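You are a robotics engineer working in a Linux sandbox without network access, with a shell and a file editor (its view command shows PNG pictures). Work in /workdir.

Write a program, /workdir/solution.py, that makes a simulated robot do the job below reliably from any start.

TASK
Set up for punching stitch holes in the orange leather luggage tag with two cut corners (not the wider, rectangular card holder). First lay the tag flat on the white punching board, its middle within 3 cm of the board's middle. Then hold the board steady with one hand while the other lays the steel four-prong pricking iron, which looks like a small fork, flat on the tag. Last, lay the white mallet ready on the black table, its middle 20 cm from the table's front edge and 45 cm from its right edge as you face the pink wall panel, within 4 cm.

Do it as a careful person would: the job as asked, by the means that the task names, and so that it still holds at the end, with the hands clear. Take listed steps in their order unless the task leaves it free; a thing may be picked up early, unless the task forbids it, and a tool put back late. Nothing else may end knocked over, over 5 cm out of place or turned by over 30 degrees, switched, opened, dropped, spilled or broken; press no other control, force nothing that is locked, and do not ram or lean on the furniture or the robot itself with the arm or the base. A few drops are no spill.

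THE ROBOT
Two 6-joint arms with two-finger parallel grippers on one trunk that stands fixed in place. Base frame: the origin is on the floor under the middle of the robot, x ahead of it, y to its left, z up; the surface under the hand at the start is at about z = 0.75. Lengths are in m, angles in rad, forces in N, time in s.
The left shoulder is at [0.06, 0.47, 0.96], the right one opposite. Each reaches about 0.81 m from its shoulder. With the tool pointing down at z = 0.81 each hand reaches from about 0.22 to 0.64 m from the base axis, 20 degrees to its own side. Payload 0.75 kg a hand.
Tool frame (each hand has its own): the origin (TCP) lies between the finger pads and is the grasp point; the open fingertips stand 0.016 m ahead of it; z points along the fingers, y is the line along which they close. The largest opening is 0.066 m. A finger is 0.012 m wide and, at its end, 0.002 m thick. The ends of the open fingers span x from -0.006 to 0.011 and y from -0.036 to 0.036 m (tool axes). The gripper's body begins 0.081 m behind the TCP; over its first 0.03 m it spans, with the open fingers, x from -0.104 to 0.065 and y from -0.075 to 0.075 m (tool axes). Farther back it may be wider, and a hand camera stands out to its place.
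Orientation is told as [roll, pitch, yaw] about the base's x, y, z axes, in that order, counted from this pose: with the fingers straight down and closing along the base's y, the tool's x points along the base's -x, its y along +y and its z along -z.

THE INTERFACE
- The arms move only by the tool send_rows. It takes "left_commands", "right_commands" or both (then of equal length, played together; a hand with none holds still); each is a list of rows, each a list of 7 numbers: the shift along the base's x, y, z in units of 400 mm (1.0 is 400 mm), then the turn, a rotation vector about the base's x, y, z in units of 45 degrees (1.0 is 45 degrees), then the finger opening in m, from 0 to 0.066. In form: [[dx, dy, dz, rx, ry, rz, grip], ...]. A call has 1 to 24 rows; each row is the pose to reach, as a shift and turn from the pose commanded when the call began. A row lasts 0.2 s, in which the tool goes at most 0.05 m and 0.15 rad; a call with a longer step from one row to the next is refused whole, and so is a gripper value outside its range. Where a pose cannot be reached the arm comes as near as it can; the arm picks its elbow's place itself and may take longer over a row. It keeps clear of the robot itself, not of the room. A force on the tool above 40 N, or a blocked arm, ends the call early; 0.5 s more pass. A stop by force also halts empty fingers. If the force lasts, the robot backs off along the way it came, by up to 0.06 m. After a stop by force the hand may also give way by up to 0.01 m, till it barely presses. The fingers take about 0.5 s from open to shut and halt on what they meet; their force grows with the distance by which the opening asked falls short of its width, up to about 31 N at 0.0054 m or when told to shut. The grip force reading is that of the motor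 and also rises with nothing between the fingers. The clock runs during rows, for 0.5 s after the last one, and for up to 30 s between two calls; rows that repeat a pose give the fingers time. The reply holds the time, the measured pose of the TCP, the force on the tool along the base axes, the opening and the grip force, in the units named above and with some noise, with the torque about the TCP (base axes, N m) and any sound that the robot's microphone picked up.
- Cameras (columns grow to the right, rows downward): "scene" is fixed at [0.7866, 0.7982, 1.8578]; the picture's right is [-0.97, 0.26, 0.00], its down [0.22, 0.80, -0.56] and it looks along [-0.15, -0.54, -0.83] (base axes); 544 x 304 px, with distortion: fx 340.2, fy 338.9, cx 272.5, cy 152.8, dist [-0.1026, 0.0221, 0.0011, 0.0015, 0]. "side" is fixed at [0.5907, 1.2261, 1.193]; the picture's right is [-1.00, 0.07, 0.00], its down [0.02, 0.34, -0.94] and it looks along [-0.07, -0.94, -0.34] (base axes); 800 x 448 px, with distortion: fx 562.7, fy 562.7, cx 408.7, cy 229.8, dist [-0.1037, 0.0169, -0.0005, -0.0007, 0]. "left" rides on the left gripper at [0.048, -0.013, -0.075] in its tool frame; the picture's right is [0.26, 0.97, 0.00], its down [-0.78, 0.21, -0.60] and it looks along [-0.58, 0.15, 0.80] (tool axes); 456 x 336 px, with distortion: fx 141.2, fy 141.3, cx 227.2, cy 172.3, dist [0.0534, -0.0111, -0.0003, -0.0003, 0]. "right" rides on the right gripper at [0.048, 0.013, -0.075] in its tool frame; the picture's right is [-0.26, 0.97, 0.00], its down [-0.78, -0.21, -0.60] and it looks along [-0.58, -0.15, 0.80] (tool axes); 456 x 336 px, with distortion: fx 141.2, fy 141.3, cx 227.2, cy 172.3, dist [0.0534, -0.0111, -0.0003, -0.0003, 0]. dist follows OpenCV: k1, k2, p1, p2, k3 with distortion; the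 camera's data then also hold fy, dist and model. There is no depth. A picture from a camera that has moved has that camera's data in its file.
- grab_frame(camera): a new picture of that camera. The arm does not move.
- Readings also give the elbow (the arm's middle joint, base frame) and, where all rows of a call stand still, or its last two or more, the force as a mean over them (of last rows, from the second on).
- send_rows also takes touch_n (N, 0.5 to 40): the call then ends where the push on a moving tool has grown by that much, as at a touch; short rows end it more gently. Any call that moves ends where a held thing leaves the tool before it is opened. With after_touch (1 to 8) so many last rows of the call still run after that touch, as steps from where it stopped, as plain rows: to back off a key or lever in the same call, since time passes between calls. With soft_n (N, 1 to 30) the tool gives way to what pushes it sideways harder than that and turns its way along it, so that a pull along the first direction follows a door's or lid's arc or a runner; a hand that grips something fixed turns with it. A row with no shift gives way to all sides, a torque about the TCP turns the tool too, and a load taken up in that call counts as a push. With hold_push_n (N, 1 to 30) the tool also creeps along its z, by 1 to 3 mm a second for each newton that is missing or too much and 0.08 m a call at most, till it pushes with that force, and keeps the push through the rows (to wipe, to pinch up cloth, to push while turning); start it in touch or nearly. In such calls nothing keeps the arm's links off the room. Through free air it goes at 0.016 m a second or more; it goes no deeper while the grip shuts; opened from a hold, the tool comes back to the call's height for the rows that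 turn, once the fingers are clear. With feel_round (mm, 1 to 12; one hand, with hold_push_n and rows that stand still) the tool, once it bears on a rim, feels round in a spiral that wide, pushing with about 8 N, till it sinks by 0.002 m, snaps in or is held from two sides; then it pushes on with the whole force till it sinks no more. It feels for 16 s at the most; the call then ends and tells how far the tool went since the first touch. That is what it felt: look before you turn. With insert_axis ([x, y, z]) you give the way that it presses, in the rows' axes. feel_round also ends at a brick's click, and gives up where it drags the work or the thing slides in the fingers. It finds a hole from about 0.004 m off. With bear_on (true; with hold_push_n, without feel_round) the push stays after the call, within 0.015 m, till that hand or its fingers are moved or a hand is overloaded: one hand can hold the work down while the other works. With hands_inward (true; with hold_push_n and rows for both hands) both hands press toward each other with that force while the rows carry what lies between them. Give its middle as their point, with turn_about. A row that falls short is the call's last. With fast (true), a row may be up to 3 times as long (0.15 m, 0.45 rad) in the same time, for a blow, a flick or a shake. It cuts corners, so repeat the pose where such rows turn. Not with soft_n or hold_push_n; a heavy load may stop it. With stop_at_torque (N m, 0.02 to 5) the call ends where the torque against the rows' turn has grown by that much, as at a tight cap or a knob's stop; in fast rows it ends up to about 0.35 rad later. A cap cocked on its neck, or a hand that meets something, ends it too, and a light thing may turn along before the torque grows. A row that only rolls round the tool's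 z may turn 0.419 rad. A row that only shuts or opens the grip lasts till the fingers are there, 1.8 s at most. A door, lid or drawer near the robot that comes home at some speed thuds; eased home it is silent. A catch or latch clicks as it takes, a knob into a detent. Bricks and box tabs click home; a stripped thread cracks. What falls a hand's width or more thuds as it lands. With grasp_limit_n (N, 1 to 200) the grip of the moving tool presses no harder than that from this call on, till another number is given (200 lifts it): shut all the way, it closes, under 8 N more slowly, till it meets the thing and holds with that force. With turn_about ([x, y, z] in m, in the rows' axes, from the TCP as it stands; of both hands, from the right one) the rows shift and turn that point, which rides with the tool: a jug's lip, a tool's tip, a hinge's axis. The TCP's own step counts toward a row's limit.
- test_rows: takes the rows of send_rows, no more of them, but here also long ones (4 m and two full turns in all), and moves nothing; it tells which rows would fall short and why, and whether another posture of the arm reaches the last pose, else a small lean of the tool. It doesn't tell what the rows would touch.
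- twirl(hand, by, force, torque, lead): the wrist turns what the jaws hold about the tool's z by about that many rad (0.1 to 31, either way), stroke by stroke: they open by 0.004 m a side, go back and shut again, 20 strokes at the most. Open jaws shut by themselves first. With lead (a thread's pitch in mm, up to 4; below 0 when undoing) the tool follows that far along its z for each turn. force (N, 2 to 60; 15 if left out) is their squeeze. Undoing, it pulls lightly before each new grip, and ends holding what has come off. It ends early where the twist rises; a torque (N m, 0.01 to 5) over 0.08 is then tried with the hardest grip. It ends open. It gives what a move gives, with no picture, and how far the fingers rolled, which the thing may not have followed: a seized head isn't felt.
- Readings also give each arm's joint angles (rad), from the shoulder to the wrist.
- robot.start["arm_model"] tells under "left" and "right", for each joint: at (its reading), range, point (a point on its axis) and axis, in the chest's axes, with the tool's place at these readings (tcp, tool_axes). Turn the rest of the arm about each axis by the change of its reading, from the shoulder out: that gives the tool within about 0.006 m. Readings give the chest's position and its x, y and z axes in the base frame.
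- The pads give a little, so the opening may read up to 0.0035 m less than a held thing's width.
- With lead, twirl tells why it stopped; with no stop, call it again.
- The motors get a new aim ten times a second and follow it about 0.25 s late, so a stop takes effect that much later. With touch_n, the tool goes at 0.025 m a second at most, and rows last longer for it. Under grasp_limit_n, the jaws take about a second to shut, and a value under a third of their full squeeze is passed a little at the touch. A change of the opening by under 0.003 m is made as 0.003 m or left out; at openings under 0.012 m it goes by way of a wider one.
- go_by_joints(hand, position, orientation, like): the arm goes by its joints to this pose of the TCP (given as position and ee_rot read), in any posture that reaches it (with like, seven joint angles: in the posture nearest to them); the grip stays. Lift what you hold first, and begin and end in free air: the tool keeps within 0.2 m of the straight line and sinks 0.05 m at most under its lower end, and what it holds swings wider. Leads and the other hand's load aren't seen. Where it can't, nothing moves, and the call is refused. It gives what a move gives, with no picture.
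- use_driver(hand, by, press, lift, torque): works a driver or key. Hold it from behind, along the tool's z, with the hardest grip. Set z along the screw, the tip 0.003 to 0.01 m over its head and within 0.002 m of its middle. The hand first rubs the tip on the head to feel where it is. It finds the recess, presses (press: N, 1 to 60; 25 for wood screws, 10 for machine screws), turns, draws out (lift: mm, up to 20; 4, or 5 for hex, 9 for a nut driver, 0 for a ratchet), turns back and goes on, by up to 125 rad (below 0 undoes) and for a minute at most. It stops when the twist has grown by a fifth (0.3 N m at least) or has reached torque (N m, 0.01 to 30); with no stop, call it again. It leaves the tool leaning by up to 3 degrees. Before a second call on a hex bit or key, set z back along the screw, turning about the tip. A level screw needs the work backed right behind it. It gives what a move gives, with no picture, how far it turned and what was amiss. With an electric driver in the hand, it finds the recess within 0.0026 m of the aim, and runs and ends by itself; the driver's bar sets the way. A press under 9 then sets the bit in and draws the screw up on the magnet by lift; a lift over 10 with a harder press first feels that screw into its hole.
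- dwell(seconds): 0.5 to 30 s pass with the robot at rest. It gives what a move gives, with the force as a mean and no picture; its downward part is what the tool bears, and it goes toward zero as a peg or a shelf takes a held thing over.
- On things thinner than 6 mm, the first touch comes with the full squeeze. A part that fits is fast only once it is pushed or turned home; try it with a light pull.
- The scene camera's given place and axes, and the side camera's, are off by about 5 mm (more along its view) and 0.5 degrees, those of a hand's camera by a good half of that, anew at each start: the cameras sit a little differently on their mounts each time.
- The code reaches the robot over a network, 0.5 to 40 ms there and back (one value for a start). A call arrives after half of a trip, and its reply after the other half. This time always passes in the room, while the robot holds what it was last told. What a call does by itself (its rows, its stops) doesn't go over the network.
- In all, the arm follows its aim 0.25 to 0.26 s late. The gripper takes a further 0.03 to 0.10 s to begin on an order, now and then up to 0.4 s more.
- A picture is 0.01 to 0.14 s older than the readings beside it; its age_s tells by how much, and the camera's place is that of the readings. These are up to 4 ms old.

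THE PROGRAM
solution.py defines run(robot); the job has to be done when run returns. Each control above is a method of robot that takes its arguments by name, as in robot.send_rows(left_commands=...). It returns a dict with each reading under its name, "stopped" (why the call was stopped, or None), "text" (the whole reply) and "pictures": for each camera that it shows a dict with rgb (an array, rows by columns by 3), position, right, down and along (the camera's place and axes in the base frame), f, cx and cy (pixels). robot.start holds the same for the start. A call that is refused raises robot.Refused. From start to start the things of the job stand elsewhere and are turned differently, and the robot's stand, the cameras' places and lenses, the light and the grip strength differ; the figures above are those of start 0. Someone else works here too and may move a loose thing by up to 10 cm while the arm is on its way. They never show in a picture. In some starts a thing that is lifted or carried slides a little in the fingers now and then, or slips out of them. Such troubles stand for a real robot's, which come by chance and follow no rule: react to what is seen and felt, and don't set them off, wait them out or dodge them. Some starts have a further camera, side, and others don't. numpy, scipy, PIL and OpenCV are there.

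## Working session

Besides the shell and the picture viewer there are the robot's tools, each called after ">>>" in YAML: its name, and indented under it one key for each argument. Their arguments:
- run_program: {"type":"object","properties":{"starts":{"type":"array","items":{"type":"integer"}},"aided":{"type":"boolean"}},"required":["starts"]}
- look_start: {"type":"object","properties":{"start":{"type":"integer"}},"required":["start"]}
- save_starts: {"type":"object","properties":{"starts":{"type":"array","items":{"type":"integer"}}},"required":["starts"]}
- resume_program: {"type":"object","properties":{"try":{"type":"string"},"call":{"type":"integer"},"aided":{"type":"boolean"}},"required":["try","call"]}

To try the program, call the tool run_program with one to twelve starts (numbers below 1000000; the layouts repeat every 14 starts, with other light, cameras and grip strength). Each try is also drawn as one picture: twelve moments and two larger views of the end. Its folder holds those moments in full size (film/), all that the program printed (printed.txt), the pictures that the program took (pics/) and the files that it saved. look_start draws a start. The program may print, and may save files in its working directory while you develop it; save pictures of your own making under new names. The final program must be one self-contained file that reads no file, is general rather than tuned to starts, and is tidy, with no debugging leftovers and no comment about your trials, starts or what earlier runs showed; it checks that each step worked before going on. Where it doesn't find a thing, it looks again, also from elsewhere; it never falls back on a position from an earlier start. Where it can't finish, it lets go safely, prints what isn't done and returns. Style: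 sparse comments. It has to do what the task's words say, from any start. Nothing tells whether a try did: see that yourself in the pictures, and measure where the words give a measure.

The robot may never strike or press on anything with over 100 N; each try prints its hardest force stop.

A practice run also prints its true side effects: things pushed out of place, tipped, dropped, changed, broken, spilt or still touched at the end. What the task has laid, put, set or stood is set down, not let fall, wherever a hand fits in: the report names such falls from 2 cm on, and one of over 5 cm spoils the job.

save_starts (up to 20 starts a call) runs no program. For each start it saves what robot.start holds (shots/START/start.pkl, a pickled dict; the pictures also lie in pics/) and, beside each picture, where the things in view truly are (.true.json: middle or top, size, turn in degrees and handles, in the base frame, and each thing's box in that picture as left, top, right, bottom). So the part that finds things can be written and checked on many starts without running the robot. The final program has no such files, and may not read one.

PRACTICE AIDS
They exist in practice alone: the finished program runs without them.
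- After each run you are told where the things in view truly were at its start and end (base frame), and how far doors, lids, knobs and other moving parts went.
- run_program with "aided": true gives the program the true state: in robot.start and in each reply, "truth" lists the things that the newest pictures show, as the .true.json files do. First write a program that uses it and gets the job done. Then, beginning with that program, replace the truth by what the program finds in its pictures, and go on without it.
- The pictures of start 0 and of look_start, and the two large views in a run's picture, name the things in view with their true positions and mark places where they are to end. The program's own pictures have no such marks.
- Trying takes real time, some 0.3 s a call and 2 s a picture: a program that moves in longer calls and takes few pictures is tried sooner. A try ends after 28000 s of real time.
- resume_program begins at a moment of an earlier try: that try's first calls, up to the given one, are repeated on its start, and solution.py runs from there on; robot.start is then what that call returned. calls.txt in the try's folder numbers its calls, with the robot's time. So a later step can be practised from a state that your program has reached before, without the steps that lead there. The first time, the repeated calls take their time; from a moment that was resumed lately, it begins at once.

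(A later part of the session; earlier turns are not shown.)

```bash
cd /workdir/dev && ls && wc -l p1.py p2.py p3.py p4.py && cat build.sh && cat p1.py
```

```text
base.py
build.sh
cal1.pkl
cal1.py
cal2.py
cal3.py
ed.py
fr.py
fr2.py
fr3.py
fr4.py
geo.py
kin.py
ld.py
lg.sh
mont.py
p1.py
p2.py
p3.py
p4.py
rec.py
t1.py
t2.py
t3.py
t4.py
t5.py
tp.py
tt.py
tv.py
x1.py
x2.py
x3.py
x4.py
  549 p1.py
  157 p2.py
  282 p3.py
  395 p4.py
 1383 total
#!/bin/bash
# build.sh        -> solution.py with recorder;  build.sh final -> clean solution.py
cd /workdir
if [ "$1" = final ]; then cat dev/p1.py dev/p2.py dev/p3.py dev/p4.py | grep -vE '^\s*dbg(_[a-z]+)?\(' > solution.py
else cat dev/p1.py dev/p2.py dev/p3.py dev/p4.py $1 dev/rec.py > solution.py; fi
python3 -m py_compile solution.py && rm -rf __pycache__
"""Set up a leather tag, a pricking iron and a mallet for punching stitch holes."""
from collections import namedtuple

import cv2
import numpy as np
from scipy.ndimage import gaussian_filter, map_coordinates
from scipy.optimize import linprog
from scipy.spatial.distance import cdist
from scipy.spatial.transform import Rotation

TABLE_Z = 0.75
OPEN = 0.066
TIP = 0.016                                     # from the grasp point to the fingertips
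HOVER = 0.07
RELAY_COST = 1.2
DRAG_COST = 2.0
ER = int(__import__("os").environ.get("ER",7))
UP = np.array([0.0, 0.0, 1.0])
TOOL_DOWN = np.diag([-1.0, 1.0, -1.0])
SHELF_LOW = np.array([-0.30, -0.60, 0.778])     # the plate that carries the arms
SHELF_HIGH = np.array([0.18, 0.60, 0.836])


class Trouble(Exception):
    """A step cannot be finished."""


# ---------------------------------------------------------------- geometry

def rot(axis, angle):
    """Rotation matrices about the x, y or z axis (0, 1, 2); angle may be an array."""
    m = np.zeros(np.shape(angle) + (3, 3))
    i, j = (axis + 1) % 3, (axis + 2) % 3
    m[..., axis, axis] = 1
    m[..., i, i] = m[..., j, j] = np.cos(angle)
    m[..., j, i] = np.sin(angle)
    m[..., i, j] = -m[..., j, i]
    return m


def rot_vec(v):
    return cv2.Rodrigues(np.asarray(v, float))[0]


def wrap(a, period=2 * np.pi):
    return (a + period / 2) % period - period / 2


def heading(a):
    return np.stack([np.cos(a), np.sin(a)], -1)


def turn(points, a):
    return np.asarray(points) @ rot(2, a)[:2, :2].T


def to_world(place, points):
    """Points of a thing in the base frame; with several places, one set of points for each."""
    return np.asarray(points) @ np.swapaxes(rot(2, place[..., 2])[..., :2, :2], -1, -2) + place[..., None, :2]


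def to_local(place, points):
    return turn(np.asarray(points) - place[:2], -place[2])


def at_height(points, z):
    return np.concatenate([points, np.broadcast_to(z, points.shape[:-1])[..., None]], -1)


def norm(v):
    return np.linalg.norm(v, axis=-1)


def box_distance(offsets, half_size):
    d = np.abs(offsets) - half_size
    return norm(np.maximum(d, 0)) + np.minimum(d.max(-1), 0)


def combinations(*values):
    return np.stack(np.meshgrid(*values, indexing="ij"), -1).reshape(-1, len(values))


def tool_axes(pose):
    """A pose is x, y, z, roll, pitch and yaw of the grasp point."""
    return rot(2, pose[..., 5]) @ rot(1, pose[..., 4]) @ rot(0, pose[..., 3]) @ TOOL_DOWN


class Chain:
    """One arm as waist, shoulder, elbow and a three-joint wrist."""

    def __init__(self, model, chest):
        points = np.array(model["point"])
        self.shoulder = points[1] + chest
        self.upper = np.linalg.norm(points[3] - points[1])
        self.fore = np.linalg.norm(points[5] - points[3])
        self.hand = np.linalg.norm(np.array(model["tcp"]) - points[5])

    def joints(self, position, axes):
        w = position - self.hand * axes[..., 2] - self.shoulder
        a, b = self.upper, self.fore
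        elbow = np.arccos(np.clip((norm(w) ** 2 - a * a - b * b) / (2 * a * b), -1, 1))
        lift = np.arctan2(norm(w[..., :2]), w[..., 2]) - np.arctan2(b * np.sin(elbow), a + b * np.cos(elbow))
        waist = np.arctan2(w[..., 1], w[..., 0])
        m = rot(1, -lift - elbow) @ rot(2, -waist) @ axes
        return np.stack([waist, lift, elbow, np.arctan2(m[..., 1, 2], m[..., 0, 2]),
                         np.arccos(np.clip(m[..., 2, 2], -1, 1)), np.arctan2(m[..., 2, 1], -m[..., 2, 0])], -1)

    def joints_at(self, pose):
        return self.joints(pose[..., :3], tool_axes(pose))

    def forward(self, q):
        """Tool position and axes, then each joint's axis and a point on it."""
        upper = rot(2, q[..., 0]) @ rot(1, q[..., 1])
        fore = upper @ rot(1, q[..., 2])
        rolled = fore @ rot(2, q[..., 3])
        axes = rolled @ rot(1, q[..., 4]) @ rot(2, q[..., 5])
        elbow = self.shoulder + self.upper * upper[..., 2]
        wrist = elbow + self.fore * fore[..., 2]
        return (wrist + self.hand * axes[..., 2], axes,
                [UP, upper[..., 1], upper[..., 1], fore[..., 2], rolled[..., 1], axes[..., 2]],
                [self.shoulder, self.shoulder, elbow, wrist, wrist, wrist])

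    def pose(self, q):
        position, axes = self.forward(q)[:2]
        return np.concatenate([position, Rotation.from_matrix(axes @ TOOL_DOWN).as_euler("xyz")], -1)


# ---------------------------------------------------------------- things

class Shape:
    """A thing's outline, symmetric about its x axis; sizes are given in mm.

    A place is the x, y and yaw of its middle. Boxes (x, half length, half width) cover it as an obstacle.
    It is pinched across its x axis, at one of the offsets, the first of which is its point of balance.
    """

    def __init__(self, name, half, top, rim, step, channel, period=np.pi,
                 boxes=(), offsets=(), width=(0, 0), opening=0, squeeze=0):
        half = np.array(half, float) / 1000
        self.name, self.channel, self.period, self.squeeze = name, channel, period, squeeze
        self.top, self.rim, self.opening = top / 1000, rim / 1000, opening / 1000
        self.offsets, self.width = np.array(offsets) / 1000, np.array(width) / 1000
        self.corners = np.vstack([half, half[::-1] * [1, -1]])
        self.half_size = np.abs(half).max(0)
        self.boxes = np.array(boxes) / 1000 if boxes else np.array([[0, *self.half_size]])
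        points, normals = [], []
        for a, b in zip(self.corners, np.roll(self.corners, -1, 0)):
            length = norm(b - a)
            n = int(round(1000 * length / step))
            for i in range(n):
                points.append(a + (b - a) * (i + 0.5) / n)
                normals.append(np.array([b[1] - a[1], a[0] - b[0]]) / length)
        self.points, self.normals = np.array(points), np.array(normals)
        self.thirds = np.array_split(np.argsort(self.points[:, 0]), 3)

    def outline(self, place, plane):
        """Points of the room along the rim. A plane is the underside's height at the middle, and its slope."""
        points = turn(self.points, place[2])
        points -= 0.47 * np.outer(points @ plane[1:], plane[1:])
        return at_height(points + place[:2], plane[0] + points @ plane[1:] + self.rim)

    def distance(self, place, points):
        """How far points of the plane lie outside the thing."""
        local = to_local(place, points)
        return np.min([box_distance(local - [x, 0], half) for x, *half in self.boxes], 0)


TABLE = Shape("table", [(440, 610), (-440, 610)], 0, 0, 20, "dark")
BOARD = Shape("board", [(100, 75), (-100, 75)], 11.5, 11, 12, "white")
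TAG = Shape("tag", [(47.5, 10), (32.5, 25), (-47.5, 25)], 2.8, 2.5, 6, "orange",
            offsets=(0, -10, 10, -22, 22), width=(44, 54), opening=66, squeeze=20)
IRON = Shape("pricking iron", [(52.5, 3.7), (-20, 3.7), (-29, 7), (-51, 7)], 5, 3.5, 4.5, "white",
             offsets=(0, -9, 9, -18, 18), width=(3, 16), opening=26, squeeze=25)
MALLET = Shape("mallet", [(72, 4), (60, 5.2), (30, 5.6), (20, 4.6), (-20, 6.2), (-55, 4.4), (-55, 25), (-72.5, 25)],
               17, 7.5, 7, "white", 2 * np.pi, boxes=[(8, 64, 6), (-64, 9, 25.5)],
               offsets=(-27, -35, -18, -6, 12), width=(5, 15), opening=32, squeeze=30)


# ---------------------------------------------------------------- seeing

class Camera:
    """A camera and the estimated errors of its mount and of the arm that carries it."""

    def __init__(self, name, picture, chain=None, position=np.zeros(3), axes=np.eye(3)):
        self.name, self.chain = name, chain
        self.mount = axes.T @ (np.array(picture["position"]) - position)
        self.mount_axes = axes.T @ picture_axes(picture)
        if chain:
            self.sigma = np.r_[np.radians([1.2, 1.2, 1.5, 3, 1.5, 3]), [0.003] * 3, [0.005] * 3, 0.7]
        else:
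            self.sigma = np.r_[[1e-6] * 6, [0.006] * 3, [0.009] * 3, 0.5]
        self.error = np.zeros(13)       # joint offsets, mount shift, mount turn, edge bias in pixels
        self.fits = 0


def picture_axes(picture):
    u, _, vt = np.linalg.svd(np.array([picture["right"], picture["down"], picture["along"]], float).T)
    return u @ vt


class View:
    """One picture, with the pose of its camera as corrected so far."""

    PLAY = np.radians([0.15, 0.2, 0.25, 0.5, 0.4, 0.5])     # joint error from one posture to the next

    def __init__(self, camera, picture, gap=OPEN):
        self.camera, self.gap = camera, gap
        self.focal = np.array([picture["f"], picture.get("fy", picture["f"])])
        self.centre = np.array([picture["cx"], picture["cy"]])
        self.dist = np.array(picture.get("dist", np.zeros(5)), float)
        rgb = cv2.GaussianBlur(np.asarray(picture["rgb"], np.float32), (0, 0), 0.5)
        self.channels = {"white": rgb.min(-1), "orange": rgb[..., 0] - rgb[..., 2], "dark": -rgb.max(-1)}
        self.size = np.array(rgb.shape[1::-1])
        self.play = np.zeros(6)
        self.free = np.ones(rgb.shape[:2], np.uint8)
        if camera.chain:
            axes = picture_axes(picture) @ camera.mount_axes.T
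            self.q = camera.chain.joints(np.array(picture["position"]) - axes @ camera.mount, axes)
            self.mask_fingers()
        self.update()

    def mask_fingers(self):
        outline = np.array([(-0.007, -0.001, 0.017), (0.009, -0.001, 0.017), (0.009, 0.004, 0.017),
                            (-0.007, 0.004, 0.017), (-0.018, -0.001, -0.050), (0.018, -0.001, -0.050),
                            (0.019, 0.040, -0.045), (0.019, 0.045, -0.065), (-0.020, 0.045, -0.075),
                            (-0.018, -0.001, -0.080)])
        self.position, self.axes = self.camera.mount, self.camera.mount_axes
        for side in (-1, 1):
            pixels = self.project((outline + [0, self.gap / 2, 0]) * [1, side, 1])[0]
            cv2.fillConvexPoly(self.free, cv2.convexHull(pixels.astype(np.int32)), 0)
        self.free = cv2.erode(self.free, np.ones((5, 5), np.uint8))
        self.free[-40:] = 0

    def mark_board(self, outline):
        """Mark where the bare board shows, on which light things have only faint edges."""
        white = self.channels["white"]
        pixels, ahead = self.project(outline)
        pale = np.zeros_like(self.free)
        if ahead.any():
            cv2.fillConvexPoly(pale, cv2.convexHull(pixels[ahead].astype(np.int32)), 1)
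        if (pale & self.free).any():
            level = np.percentile(white[pale & self.free > 0], 80)
            pale = cv2.dilate(pale, np.ones((11, 11), np.uint8)) & (white > 0.4 * level)
        pale = cv2.erode(pale & self.free, np.ones((7, 7), np.uint8))
        self.channels["pale"] = pale.astype(np.float32)
        self.noise = np.median(np.abs(white[2:] - white[:-2])[pale[2:] > 0]) if pale[2:].any() else 0.0

    def update(self):
        camera = self.camera
        tool, axes = np.zeros(3), np.eye(3)
        if camera.chain:
            tool, axes, self.joint_axes, self.joint_points = camera.chain.forward(
                self.q + camera.error[:6] + self.play)
        self.tool, self.tool_axes = tool, axes
        self.position = tool + axes @ (camera.mount + camera.error[6:9])
        self.axes = axes @ rot_vec(camera.error[9:12]) @ camera.mount_axes

    def project(self, points):
        local = (points - self.position) @ self.axes
        depth = np.maximum(local[..., 2], 1e-4)
        x, y = local[..., 0] / depth, local[..., 1] / depth
        r2 = x * x + y * y
        ahead = r2 < (4.0 if self.camera.chain else 1.5)
        r2 = np.minimum(r2, 4.0)
        k1, k2, p1, p2, k3 = self.dist
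        gain = 1 + r2 * (k1 + r2 * (k2 + r2 * k3))
        x, y = np.clip(x, -20, 20), np.clip(y, -20, 20)
        bent = np.stack([x * gain + 2 * p1 * x * y + p2 * (r2 + 2 * x * x),
                         y * gain + p1 * (r2 + 2 * y * y) + 2 * p2 * x * y], -1)
        return bent * self.focal + self.centre, ahead

    def sample(self, channel, points):
        """The channel's values at points of the room, and which of those are in sight."""
        pixels, seen = self.project(points)
        seen &= ((pixels > 1) & (pixels < self.size - 2)).all(-1)
        pixels = np.clip(pixels, 0, self.size - 1)
        seen &= self.free[pixels[..., 1].astype(int), pixels[..., 0].astype(int)] > 0
        for z in (SHELF_LOW[2], SHELF_HIGH[2]):
            share = (z - points[..., 2:]) / (self.position[2] - points[..., 2:])
            cross = points[..., :2] + share * (self.position[:2] - points[..., :2])
            seen &= ~((cross > SHELF_LOW[:2]) & (cross < SHELF_HIGH[:2] + 0.004)).all(-1)
        return map_coordinates(self.channels[channel], [pixels[..., 1], pixels[..., 0]], order=1), seen

    def pixel_size(self, points, normals):
        """Metres along each normal that shift an edge by one pixel."""
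        here = self.project(points)[0]
        across = self.project(points + 0.001 * at_height(normals, 0.0))[0] - here
        along = self.project(points + 0.001 * at_height(turn(normals, np.pi / 2), 0.0))[0] - here
        area = np.abs(across[:, 0] * along[:, 1] - across[:, 1] * along[:, 0])
        return np.clip(0.001 * np.linalg.norm(along, axis=1) / (area + 1e-9), 1e-4, 0.03)


class Sighting:
    """The edge points of one thing in one view."""

    def __init__(self, scene, view, shape, place, plane):
        self.scene, self.view, self.shape, self.plane = scene, view, shape, plane
        self.place = np.array(place, float)

    def find_edges(self, reach):
        view, shape = self.view, self.shape
        normals = turn(shape.normals, self.place[2])
        points = shape.outline(self.place, self.plane)
        scale = view.pixel_size(points, normals)
        steps = np.arange(-reach - 1, reach + 1.01, 0.5)
        lines = points[:, None] + at_height(normals * scale[:, None], 0.0)[:, None] * steps[:, None]
        values, seen = view.sample(shape.channel, lines)
        seen = seen[:, np.abs(steps) <= 2.5].all(1)
        drop = values[:, :-4] - values[:, 4:]
        if shape in (IRON, MALLET):
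            pale = view.sample("pale", lines[:, 2:-2])[0] > 0.5
            drop[pale] = 3 * np.maximum(np.abs(drop[pale]) - 2 * view.noise, 0)
        steps = steps[2:-2]
        best = np.argmax(drop * (1 - 0.3 * np.abs(steps) / reach), 1)
        peak = drop[np.arange(len(best)), best]
        weight = np.maximum(drop - 0.6 * peak[:, None], 0) * (np.abs(steps - steps[best][:, None]) <= 1.5)
        shift = weight @ steps / (weight.sum(1) + 1e-9)
        keep = seen & (peak > max(12.0, 0.2 * np.percentile(peak[seen], 75) if seen.any() else 0))
        self.in_sight = seen
        self.index, self.scale, self.contrast = np.flatnonzero(keep), scale[keep], peak[keep]
        edge = (points + at_height(normals * (scale * shift)[:, None], 0.0))[keep]
        self.rays = (edge - view.position) @ view.axes
        # Where a side face shows, the edge lies somewhere between the face's top and foot.
        sight = view.position - edge
        slant = np.maximum((sight[:, :2] * normals[keep]).sum(1), 0) / (sight[:, 2] + shape.rim)
        face = shape.rim * (slant > 0) if shape is BOARD else np.zeros(len(edge))
        self.height = edge[:, 2] - 0.4 * face
        self.sigma = np.sqrt((0.6 * self.scale) ** 2 + (0.6 * face * slant) ** 2 + 0.0005 ** 2)

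    def residuals(self, place):
        """Misfits across the outline, with their slopes by the thing's place and by the camera's errors."""
        view, shape = self.view, self.shape
        rays = self.rays @ view.axes.T
        hit = view.position + rays * ((self.height - view.position[2]) / rays[:, 2])[:, None]
        normals = turn(shape.normals[self.index], place[2])
        misfit = ((hit - shape.outline(place, self.plane)[self.index])[:, :2] * normals).sum(1)
        arm = hit[:, :2] - place[:2]
        by_place = -np.c_[normals, arm[:, 0] * normals[:, 1] - arm[:, 1] * normals[:, 0]]
        slope = np.c_[normals, -(rays[:, :2] * normals).sum(1) / rays[:, 2]]
        by_camera = np.zeros((len(hit), 13))
        if view.camera.chain:
            by_camera[:, :6] = (np.cross(view.joint_axes, hit[:, None] - np.array(view.joint_points)) * slope[:, None]).sum(-1)
        by_camera[:, 6:9] = slope @ view.tool_axes
        by_camera[:, 9:12] = np.cross(hit - view.position, slope) @ view.tool_axes
        if shape is BOARD:
            by_camera[:, 12] = -self.scale
            misfit = misfit - view.camera.error[12] * self.scale
        return misfit / self.sigma, by_place / self.sigma[:, None], by_camera / self.sigma[:, None]

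    def refine(self):
        """Fit the outline to the edges, letting the camera's pose give a little; tells whether they bear it out."""
        view = self.view
        rough = self.shape is BOARD and view.camera.chain and view.camera.fits < 3
        give = np.r_[0.05, 0.05, 0.3, view.camera.sigma[:6] if rough else [1e-4] * 6]
        saved = view.play.copy()
        fitting = np.zeros(len(self.shape.points))
        for reach in (7, 4, 3) if rough else (6, 4, 2) if self.plane[1:].any() else (4, 2):
            self.find_edges(reach)
            if len(self.index) < 8:
                break
            for _ in range(3):
                r, by_place, by_camera = self.residuals(self.place)
                jac = np.c_[by_place, by_camera[:, :6]]
                w = 1 / (1 + (r / reach) ** 2)
                step = np.linalg.solve(jac.T * w @ jac + np.diag(give ** -2),
                                       -jac.T @ (w * r) - np.r_[0, 0, 0, view.play - saved] / give ** 2)
                self.place += step[:3]
                view.play += step[3:]
                view.update()
        else:
            fitting[self.index] = np.abs(self.residuals(self.place)[0]) < 2.2
        view.play = saved
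        view.update()
        if not fitting.any():
            return False
        self.visible, self.grain = self.in_sight.mean(), np.median(self.scale)
        self.support = fitting.sum() / self.in_sight.sum()
        self.score = fitting[self.index] @ (self.contrast / (self.contrast + 20)) / self.in_sight.sum()
        if self.shape is IRON:
            self.score *= (1 - 0.35 * self.one_sided()) * (self.grain < 0.0035 and self.stands_alone())
        return (self.support >= 0.7 and self.score > 0.5
                and all(fitting[part].sum() >= 0.5 * self.in_sight[part].sum() - 1 for part in self.shape.thirds))

    def one_sided(self):
        """The share of a slim thing with unlike ground on its two sides, as if it were the board's edge."""
        local = combinations(np.linspace(-0.5, 0.8, 10) * self.shape.half_size[0], [-0.012, -0.008, 0.008, 0.012])
        points = to_world(self.place, local)
        heights = self.plane[0] + (points - self.place[:2]) @ self.plane[1:] + self.shape.rim
        sides = np.sort(self.view.sample("white", at_height(points, heights))[0].reshape(-1, 2, 2).min(-1))
        return np.mean(sides[:, 1] > 1.35 * sides[:, 0] + 25)

    def stands_alone(self):
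        """Whether a slim thing ends where its outline does, rather than being part of a longer one."""
        end = self.shape.half_size[0]
        along = np.r_[np.linspace(-0.7, 0.7, 8) * end, end + [0.008, 0.012, 0.016], -end - [0.008, 0.012, 0.016]]
        points = to_world(self.place, combinations(along, [-0.013, 0, 0.013])).reshape(-1, 3, 2)
        if self.scene.ground(self.shape, points, 0.004).max() > TABLE_Z:
            return True
        values, seen = self.view.sample(self.shape.channel, at_height(points, self.plane[0] + self.shape.rim))
        around = np.median(values[:8, ::2])
        above = (values[:, 1] - around) * seen[:, 1]
        return max(above[8:11].min(), above[11:].min()) < 0.5 * np.percentile(above[:8], 60)


def ground_grid(centre, reach, cell):
    ticks = np.arange(-int(reach / cell), int(reach / cell) + 1) * cell
    return np.stack(np.meshgrid(ticks, ticks, indexing="ij"), -1) + centre


def edge_field(image, blur, pale=False):
    """Complex numbers that point from high values to low ones, nearly of unit length at clear edges.

    On pale ground edges are faint and of either sign; there a second number, of twice the angle, takes over.
    """
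    dx, dy = np.gradient(cv2.GaussianBlur(image, (0, 0), blur))
    slope = -dx - 1j * dy
    size = np.abs(slope) + 1e-6
    return np.stack([np.where(pale, 0, slope / (size + 8)), np.where(pale, slope ** 2 / size / (size + 3), 0)], -1)


def match_outline(field, seen, shape, cell, cells, yaws, least):
    """For each yaw and grid cell, how well the edges agree with the outline's normals."""
    parts = [(power, part.ravel().astype(np.complex64))
             for power, part in zip((1, 2), np.moveaxis(field, -1, 0) * seen) if part.any()]
    scores = np.zeros((len(yaws), len(cells)), np.float32)
    for k, yaw in enumerate(yaws):
        index = cells[:, None] + np.rint(turn(shape.points, yaw) / cell).astype(int) @ [len(seen), 1]
        normals = (turn(shape.normals, yaw) @ [1, -1j]).astype(np.complex64)
        count = np.maximum(seen.ravel()[index].sum(1), least * len(normals))
        for power, part in parts:
            scores[k] += (part[index] @ normals ** power).real / count
    return scores


def candidates(scene, view, shape, floor, centre, radius, least):
    """Places within radius of centre where the picture's edges agree best with the outline."""
    cell = 0.004 if shape is BOARD else 0.002
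    grid = ground_grid(centre, radius + norm(shape.half_size) + 3 * cell, cell)
    points = at_height(grid, floor + shape.rim)
    image, seen = view.sample(shape.channel, points)
    sight = view.position - points
    seen &= sight[..., 2] > 0.35 * norm(sight)
    likely, pale = norm(grid - centre) <= radius, False
    if shape is BOARD:
        likely &= cv2.blur(1.0 * (image > 100), (31, 31)) > 0.3
    elif shape is TAG:
        likely &= cv2.blur(1.0 * (image > 45), (15, 15)) > 0.4
    else:
        view.mark_board(BOARD.outline(scene.place[BOARD], scene.plane[BOARD]))
        pale = view.sample("pale", points)[0] > 0.5
        ridge = cv2.morphologyEx(image, cv2.MORPH_TOPHAT, np.ones((11, 11), np.uint8)) > 25
        uneven = cv2.morphologyEx(image, cv2.MORPH_GRADIENT, np.ones((5, 5), np.uint8)) > 10
        likely &= seen & (ridge | uneven & (scene.ground(shape, grid, 0.008) > TABLE_Z))
    if shape in (BOARD, TAG):
        likely[::2] = likely[:, ::2] = False
    cells = np.flatnonzero(likely)
    if not len(cells):
        return []
    yaws = np.arange(0, np.pi if shape is BOARD else 2 * np.pi, np.radians(4))
    scores = match_outline(edge_field(image, 0.8, pale), seen, shape, cell, cells, yaws, least)
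    spots = grid.reshape(-1, 2)[cells]
    found, enough = [], max(0.2, 0.55 * scores.max())
    while len(found) < 8 and scores.max() > enough:
        k, i = np.unravel_index(scores.argmax(), scores.shape)
        found.append(np.r_[spots[i], yaws[k]])
        scores[np.ix_(np.abs(wrap(yaws - yaws[k], len(yaws) * yaws[1])) < 0.4, norm(spots - spots[i]) < 0.02)] = 0
    return found


def detect(scene, view, shape, centre, radius, least):
    """Sightings of a thing of which at least that share is in sight, in each way that it may rest."""
    floor = TABLE_Z
    if radius < 0.2 and scene.ground(shape, centre, radius) > TABLE_Z:
        floor = (scene.ground(shape, centre) + TABLE_Z + BOARD.top / 2) / 2
    for guess in candidates(scene, view, shape, floor, centre, radius, least):
        tried = []
        for margin in (0, 0.006, -0.006, 0.012, -0.012):
            place = guess.copy()
            for _ in range(2):
                plane = scene.rest(shape, place, margin)
                place[:2] = guess[:2] + (view.position - [*guess[:2], 0])[:2] * (plane[0] - floor) / (view.position[2] - floor)
            if any(norm((plane - other) * [1, 0.03, 0.03]) < 0.001 for other in tried):
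                continue
            tried.append(plane)
            sighting = Sighting(scene, view, shape, place, plane)
            if sighting.refine() and sighting.visible >= least:
                sighting.score -= 4 * abs(margin)
                yield sighting


def find_table(views, board):
    """The table's place, from the edges that the views show together, or None."""
    cell = 0.005
    centre = board[:2] + [0.2, 0.0]
    grid = ground_grid(centre, 1.1, cell)
    points = at_height(grid, TABLE_Z)
    field, weights = 0.0, 1e-9
    for view in views:
        image, seen = view.sample(TABLE.channel, points)
        sight = points - view.position
        edges = edge_field(image, 1.0)
        # Far edges are blurred; only their crests count.
        slopes = np.abs(np.gradient(cv2.GaussianBlur(image, (0, 0), 1.0)))
        crest = np.where(slopes[0] > slopes[1], slopes[0] >= cv2.dilate(slopes[0], np.ones((7, 1), np.uint8)),
                         slopes[1] >= cv2.dilate(slopes[1], np.ones((1, 7), np.uint8)))
        edges[..., 0] = 3 * gaussian_filter(edges[..., 0] * crest, 1.2)
        precision = np.minimum(-sight[..., 2] / norm(sight) ** 2, 1.5)
        weight = precision ** 2 * (cv2.erode(seen.astype(np.uint8), np.ones((ER, ER), np.uint8)) > 0)
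        # An edge that faces the camera is the foot of the table's side, not its top.
        weight *= (edges[..., 0] * (sight[..., :2] @ [1, -1j])).real > -0.3 * norm(sight[..., :2])
        field, weights = field + edges * weight[..., None], weights + weight
    field, seen = field / weights[..., None], weights > 0.04
    cells = np.flatnonzero((np.abs(grid - centre) < 0.24).all(-1))
    yaws = np.radians(np.arange(-8, 8.1, 1))
    scores = match_outline(field, seen, TABLE, cell, cells, yaws, 1.0)
    k, i = np.unravel_index(scores.argmax(), scores.shape)
    place = np.r_[grid.reshape(-1, 2)[cells[i]], yaws[k]]
    rows, columns = (np.rint((to_world(place, TABLE.points) - grid[0, 0]) / cell).astype(int)).T
    agree = seen[rows, columns] & ((field[rows, columns, 0] * (turn(TABLE.normals, place[2]) @ [1, -1j])).real > 0.25)
    dbg("table", place, [agree[TABLE.normals @ n > 0.5].sum() for n in ([-1, 0], [1, 0], [0, -1], [0, 1])])
    return place if (agree @ np.abs(TABLE.normals)).min() >= 12 else None


def adjust(sightings, board):
    """Fit the board's place and the errors of cameras and arms to all sightings of the board."""
    blocks = {id(board): (board, np.full(3, np.inf))}
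    for s in sightings:
        blocks[id(s.view.camera.error)] = (s.view.camera.error, s.view.camera.sigma)
        blocks[id(s.view.play)] = (s.view.play, View.PLAY)
    ends = np.cumsum([len(value) for value, _ in blocks.values()])
    slots = {key: np.arange(end - len(blocks[key][0]), end) for key, end in zip(blocks, ends)}
    stiffness = np.concatenate([sigma for _, sigma in blocks.values()]) ** -2.0
    for _ in range(4):
        normal = np.diag(stiffness + 100.0)
        gradient = stiffness * np.concatenate([value for value, _ in blocks.values()])
        for s in sightings:
            half_turns = np.round((s.place[2] - board[2]) / np.pi)
            r, by_place, by_camera = s.residuals(board + [0, 0, np.pi * half_turns])
            jac = np.c_[by_place, by_camera, by_camera[:, :6]]
            # Neighbouring edge points share their errors, so they count less than singly.
            w = 0.3 / (1 + (r / max(2.0, 2 * np.median(np.abs(r)))) ** 2)
            index = np.r_[slots[id(board)], slots[id(s.view.camera.error)], slots[id(s.view.play)]]
            normal[np.ix_(index, index)] += jac.T * w @ jac
            gradient[index] += jac.T @ (w * r)
        step = np.linalg.solve(normal, -gradient)
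        for key, (value, _) in blocks.items():
            value += step[slots[key]]
        for s in sightings:
            s.view.update()
```

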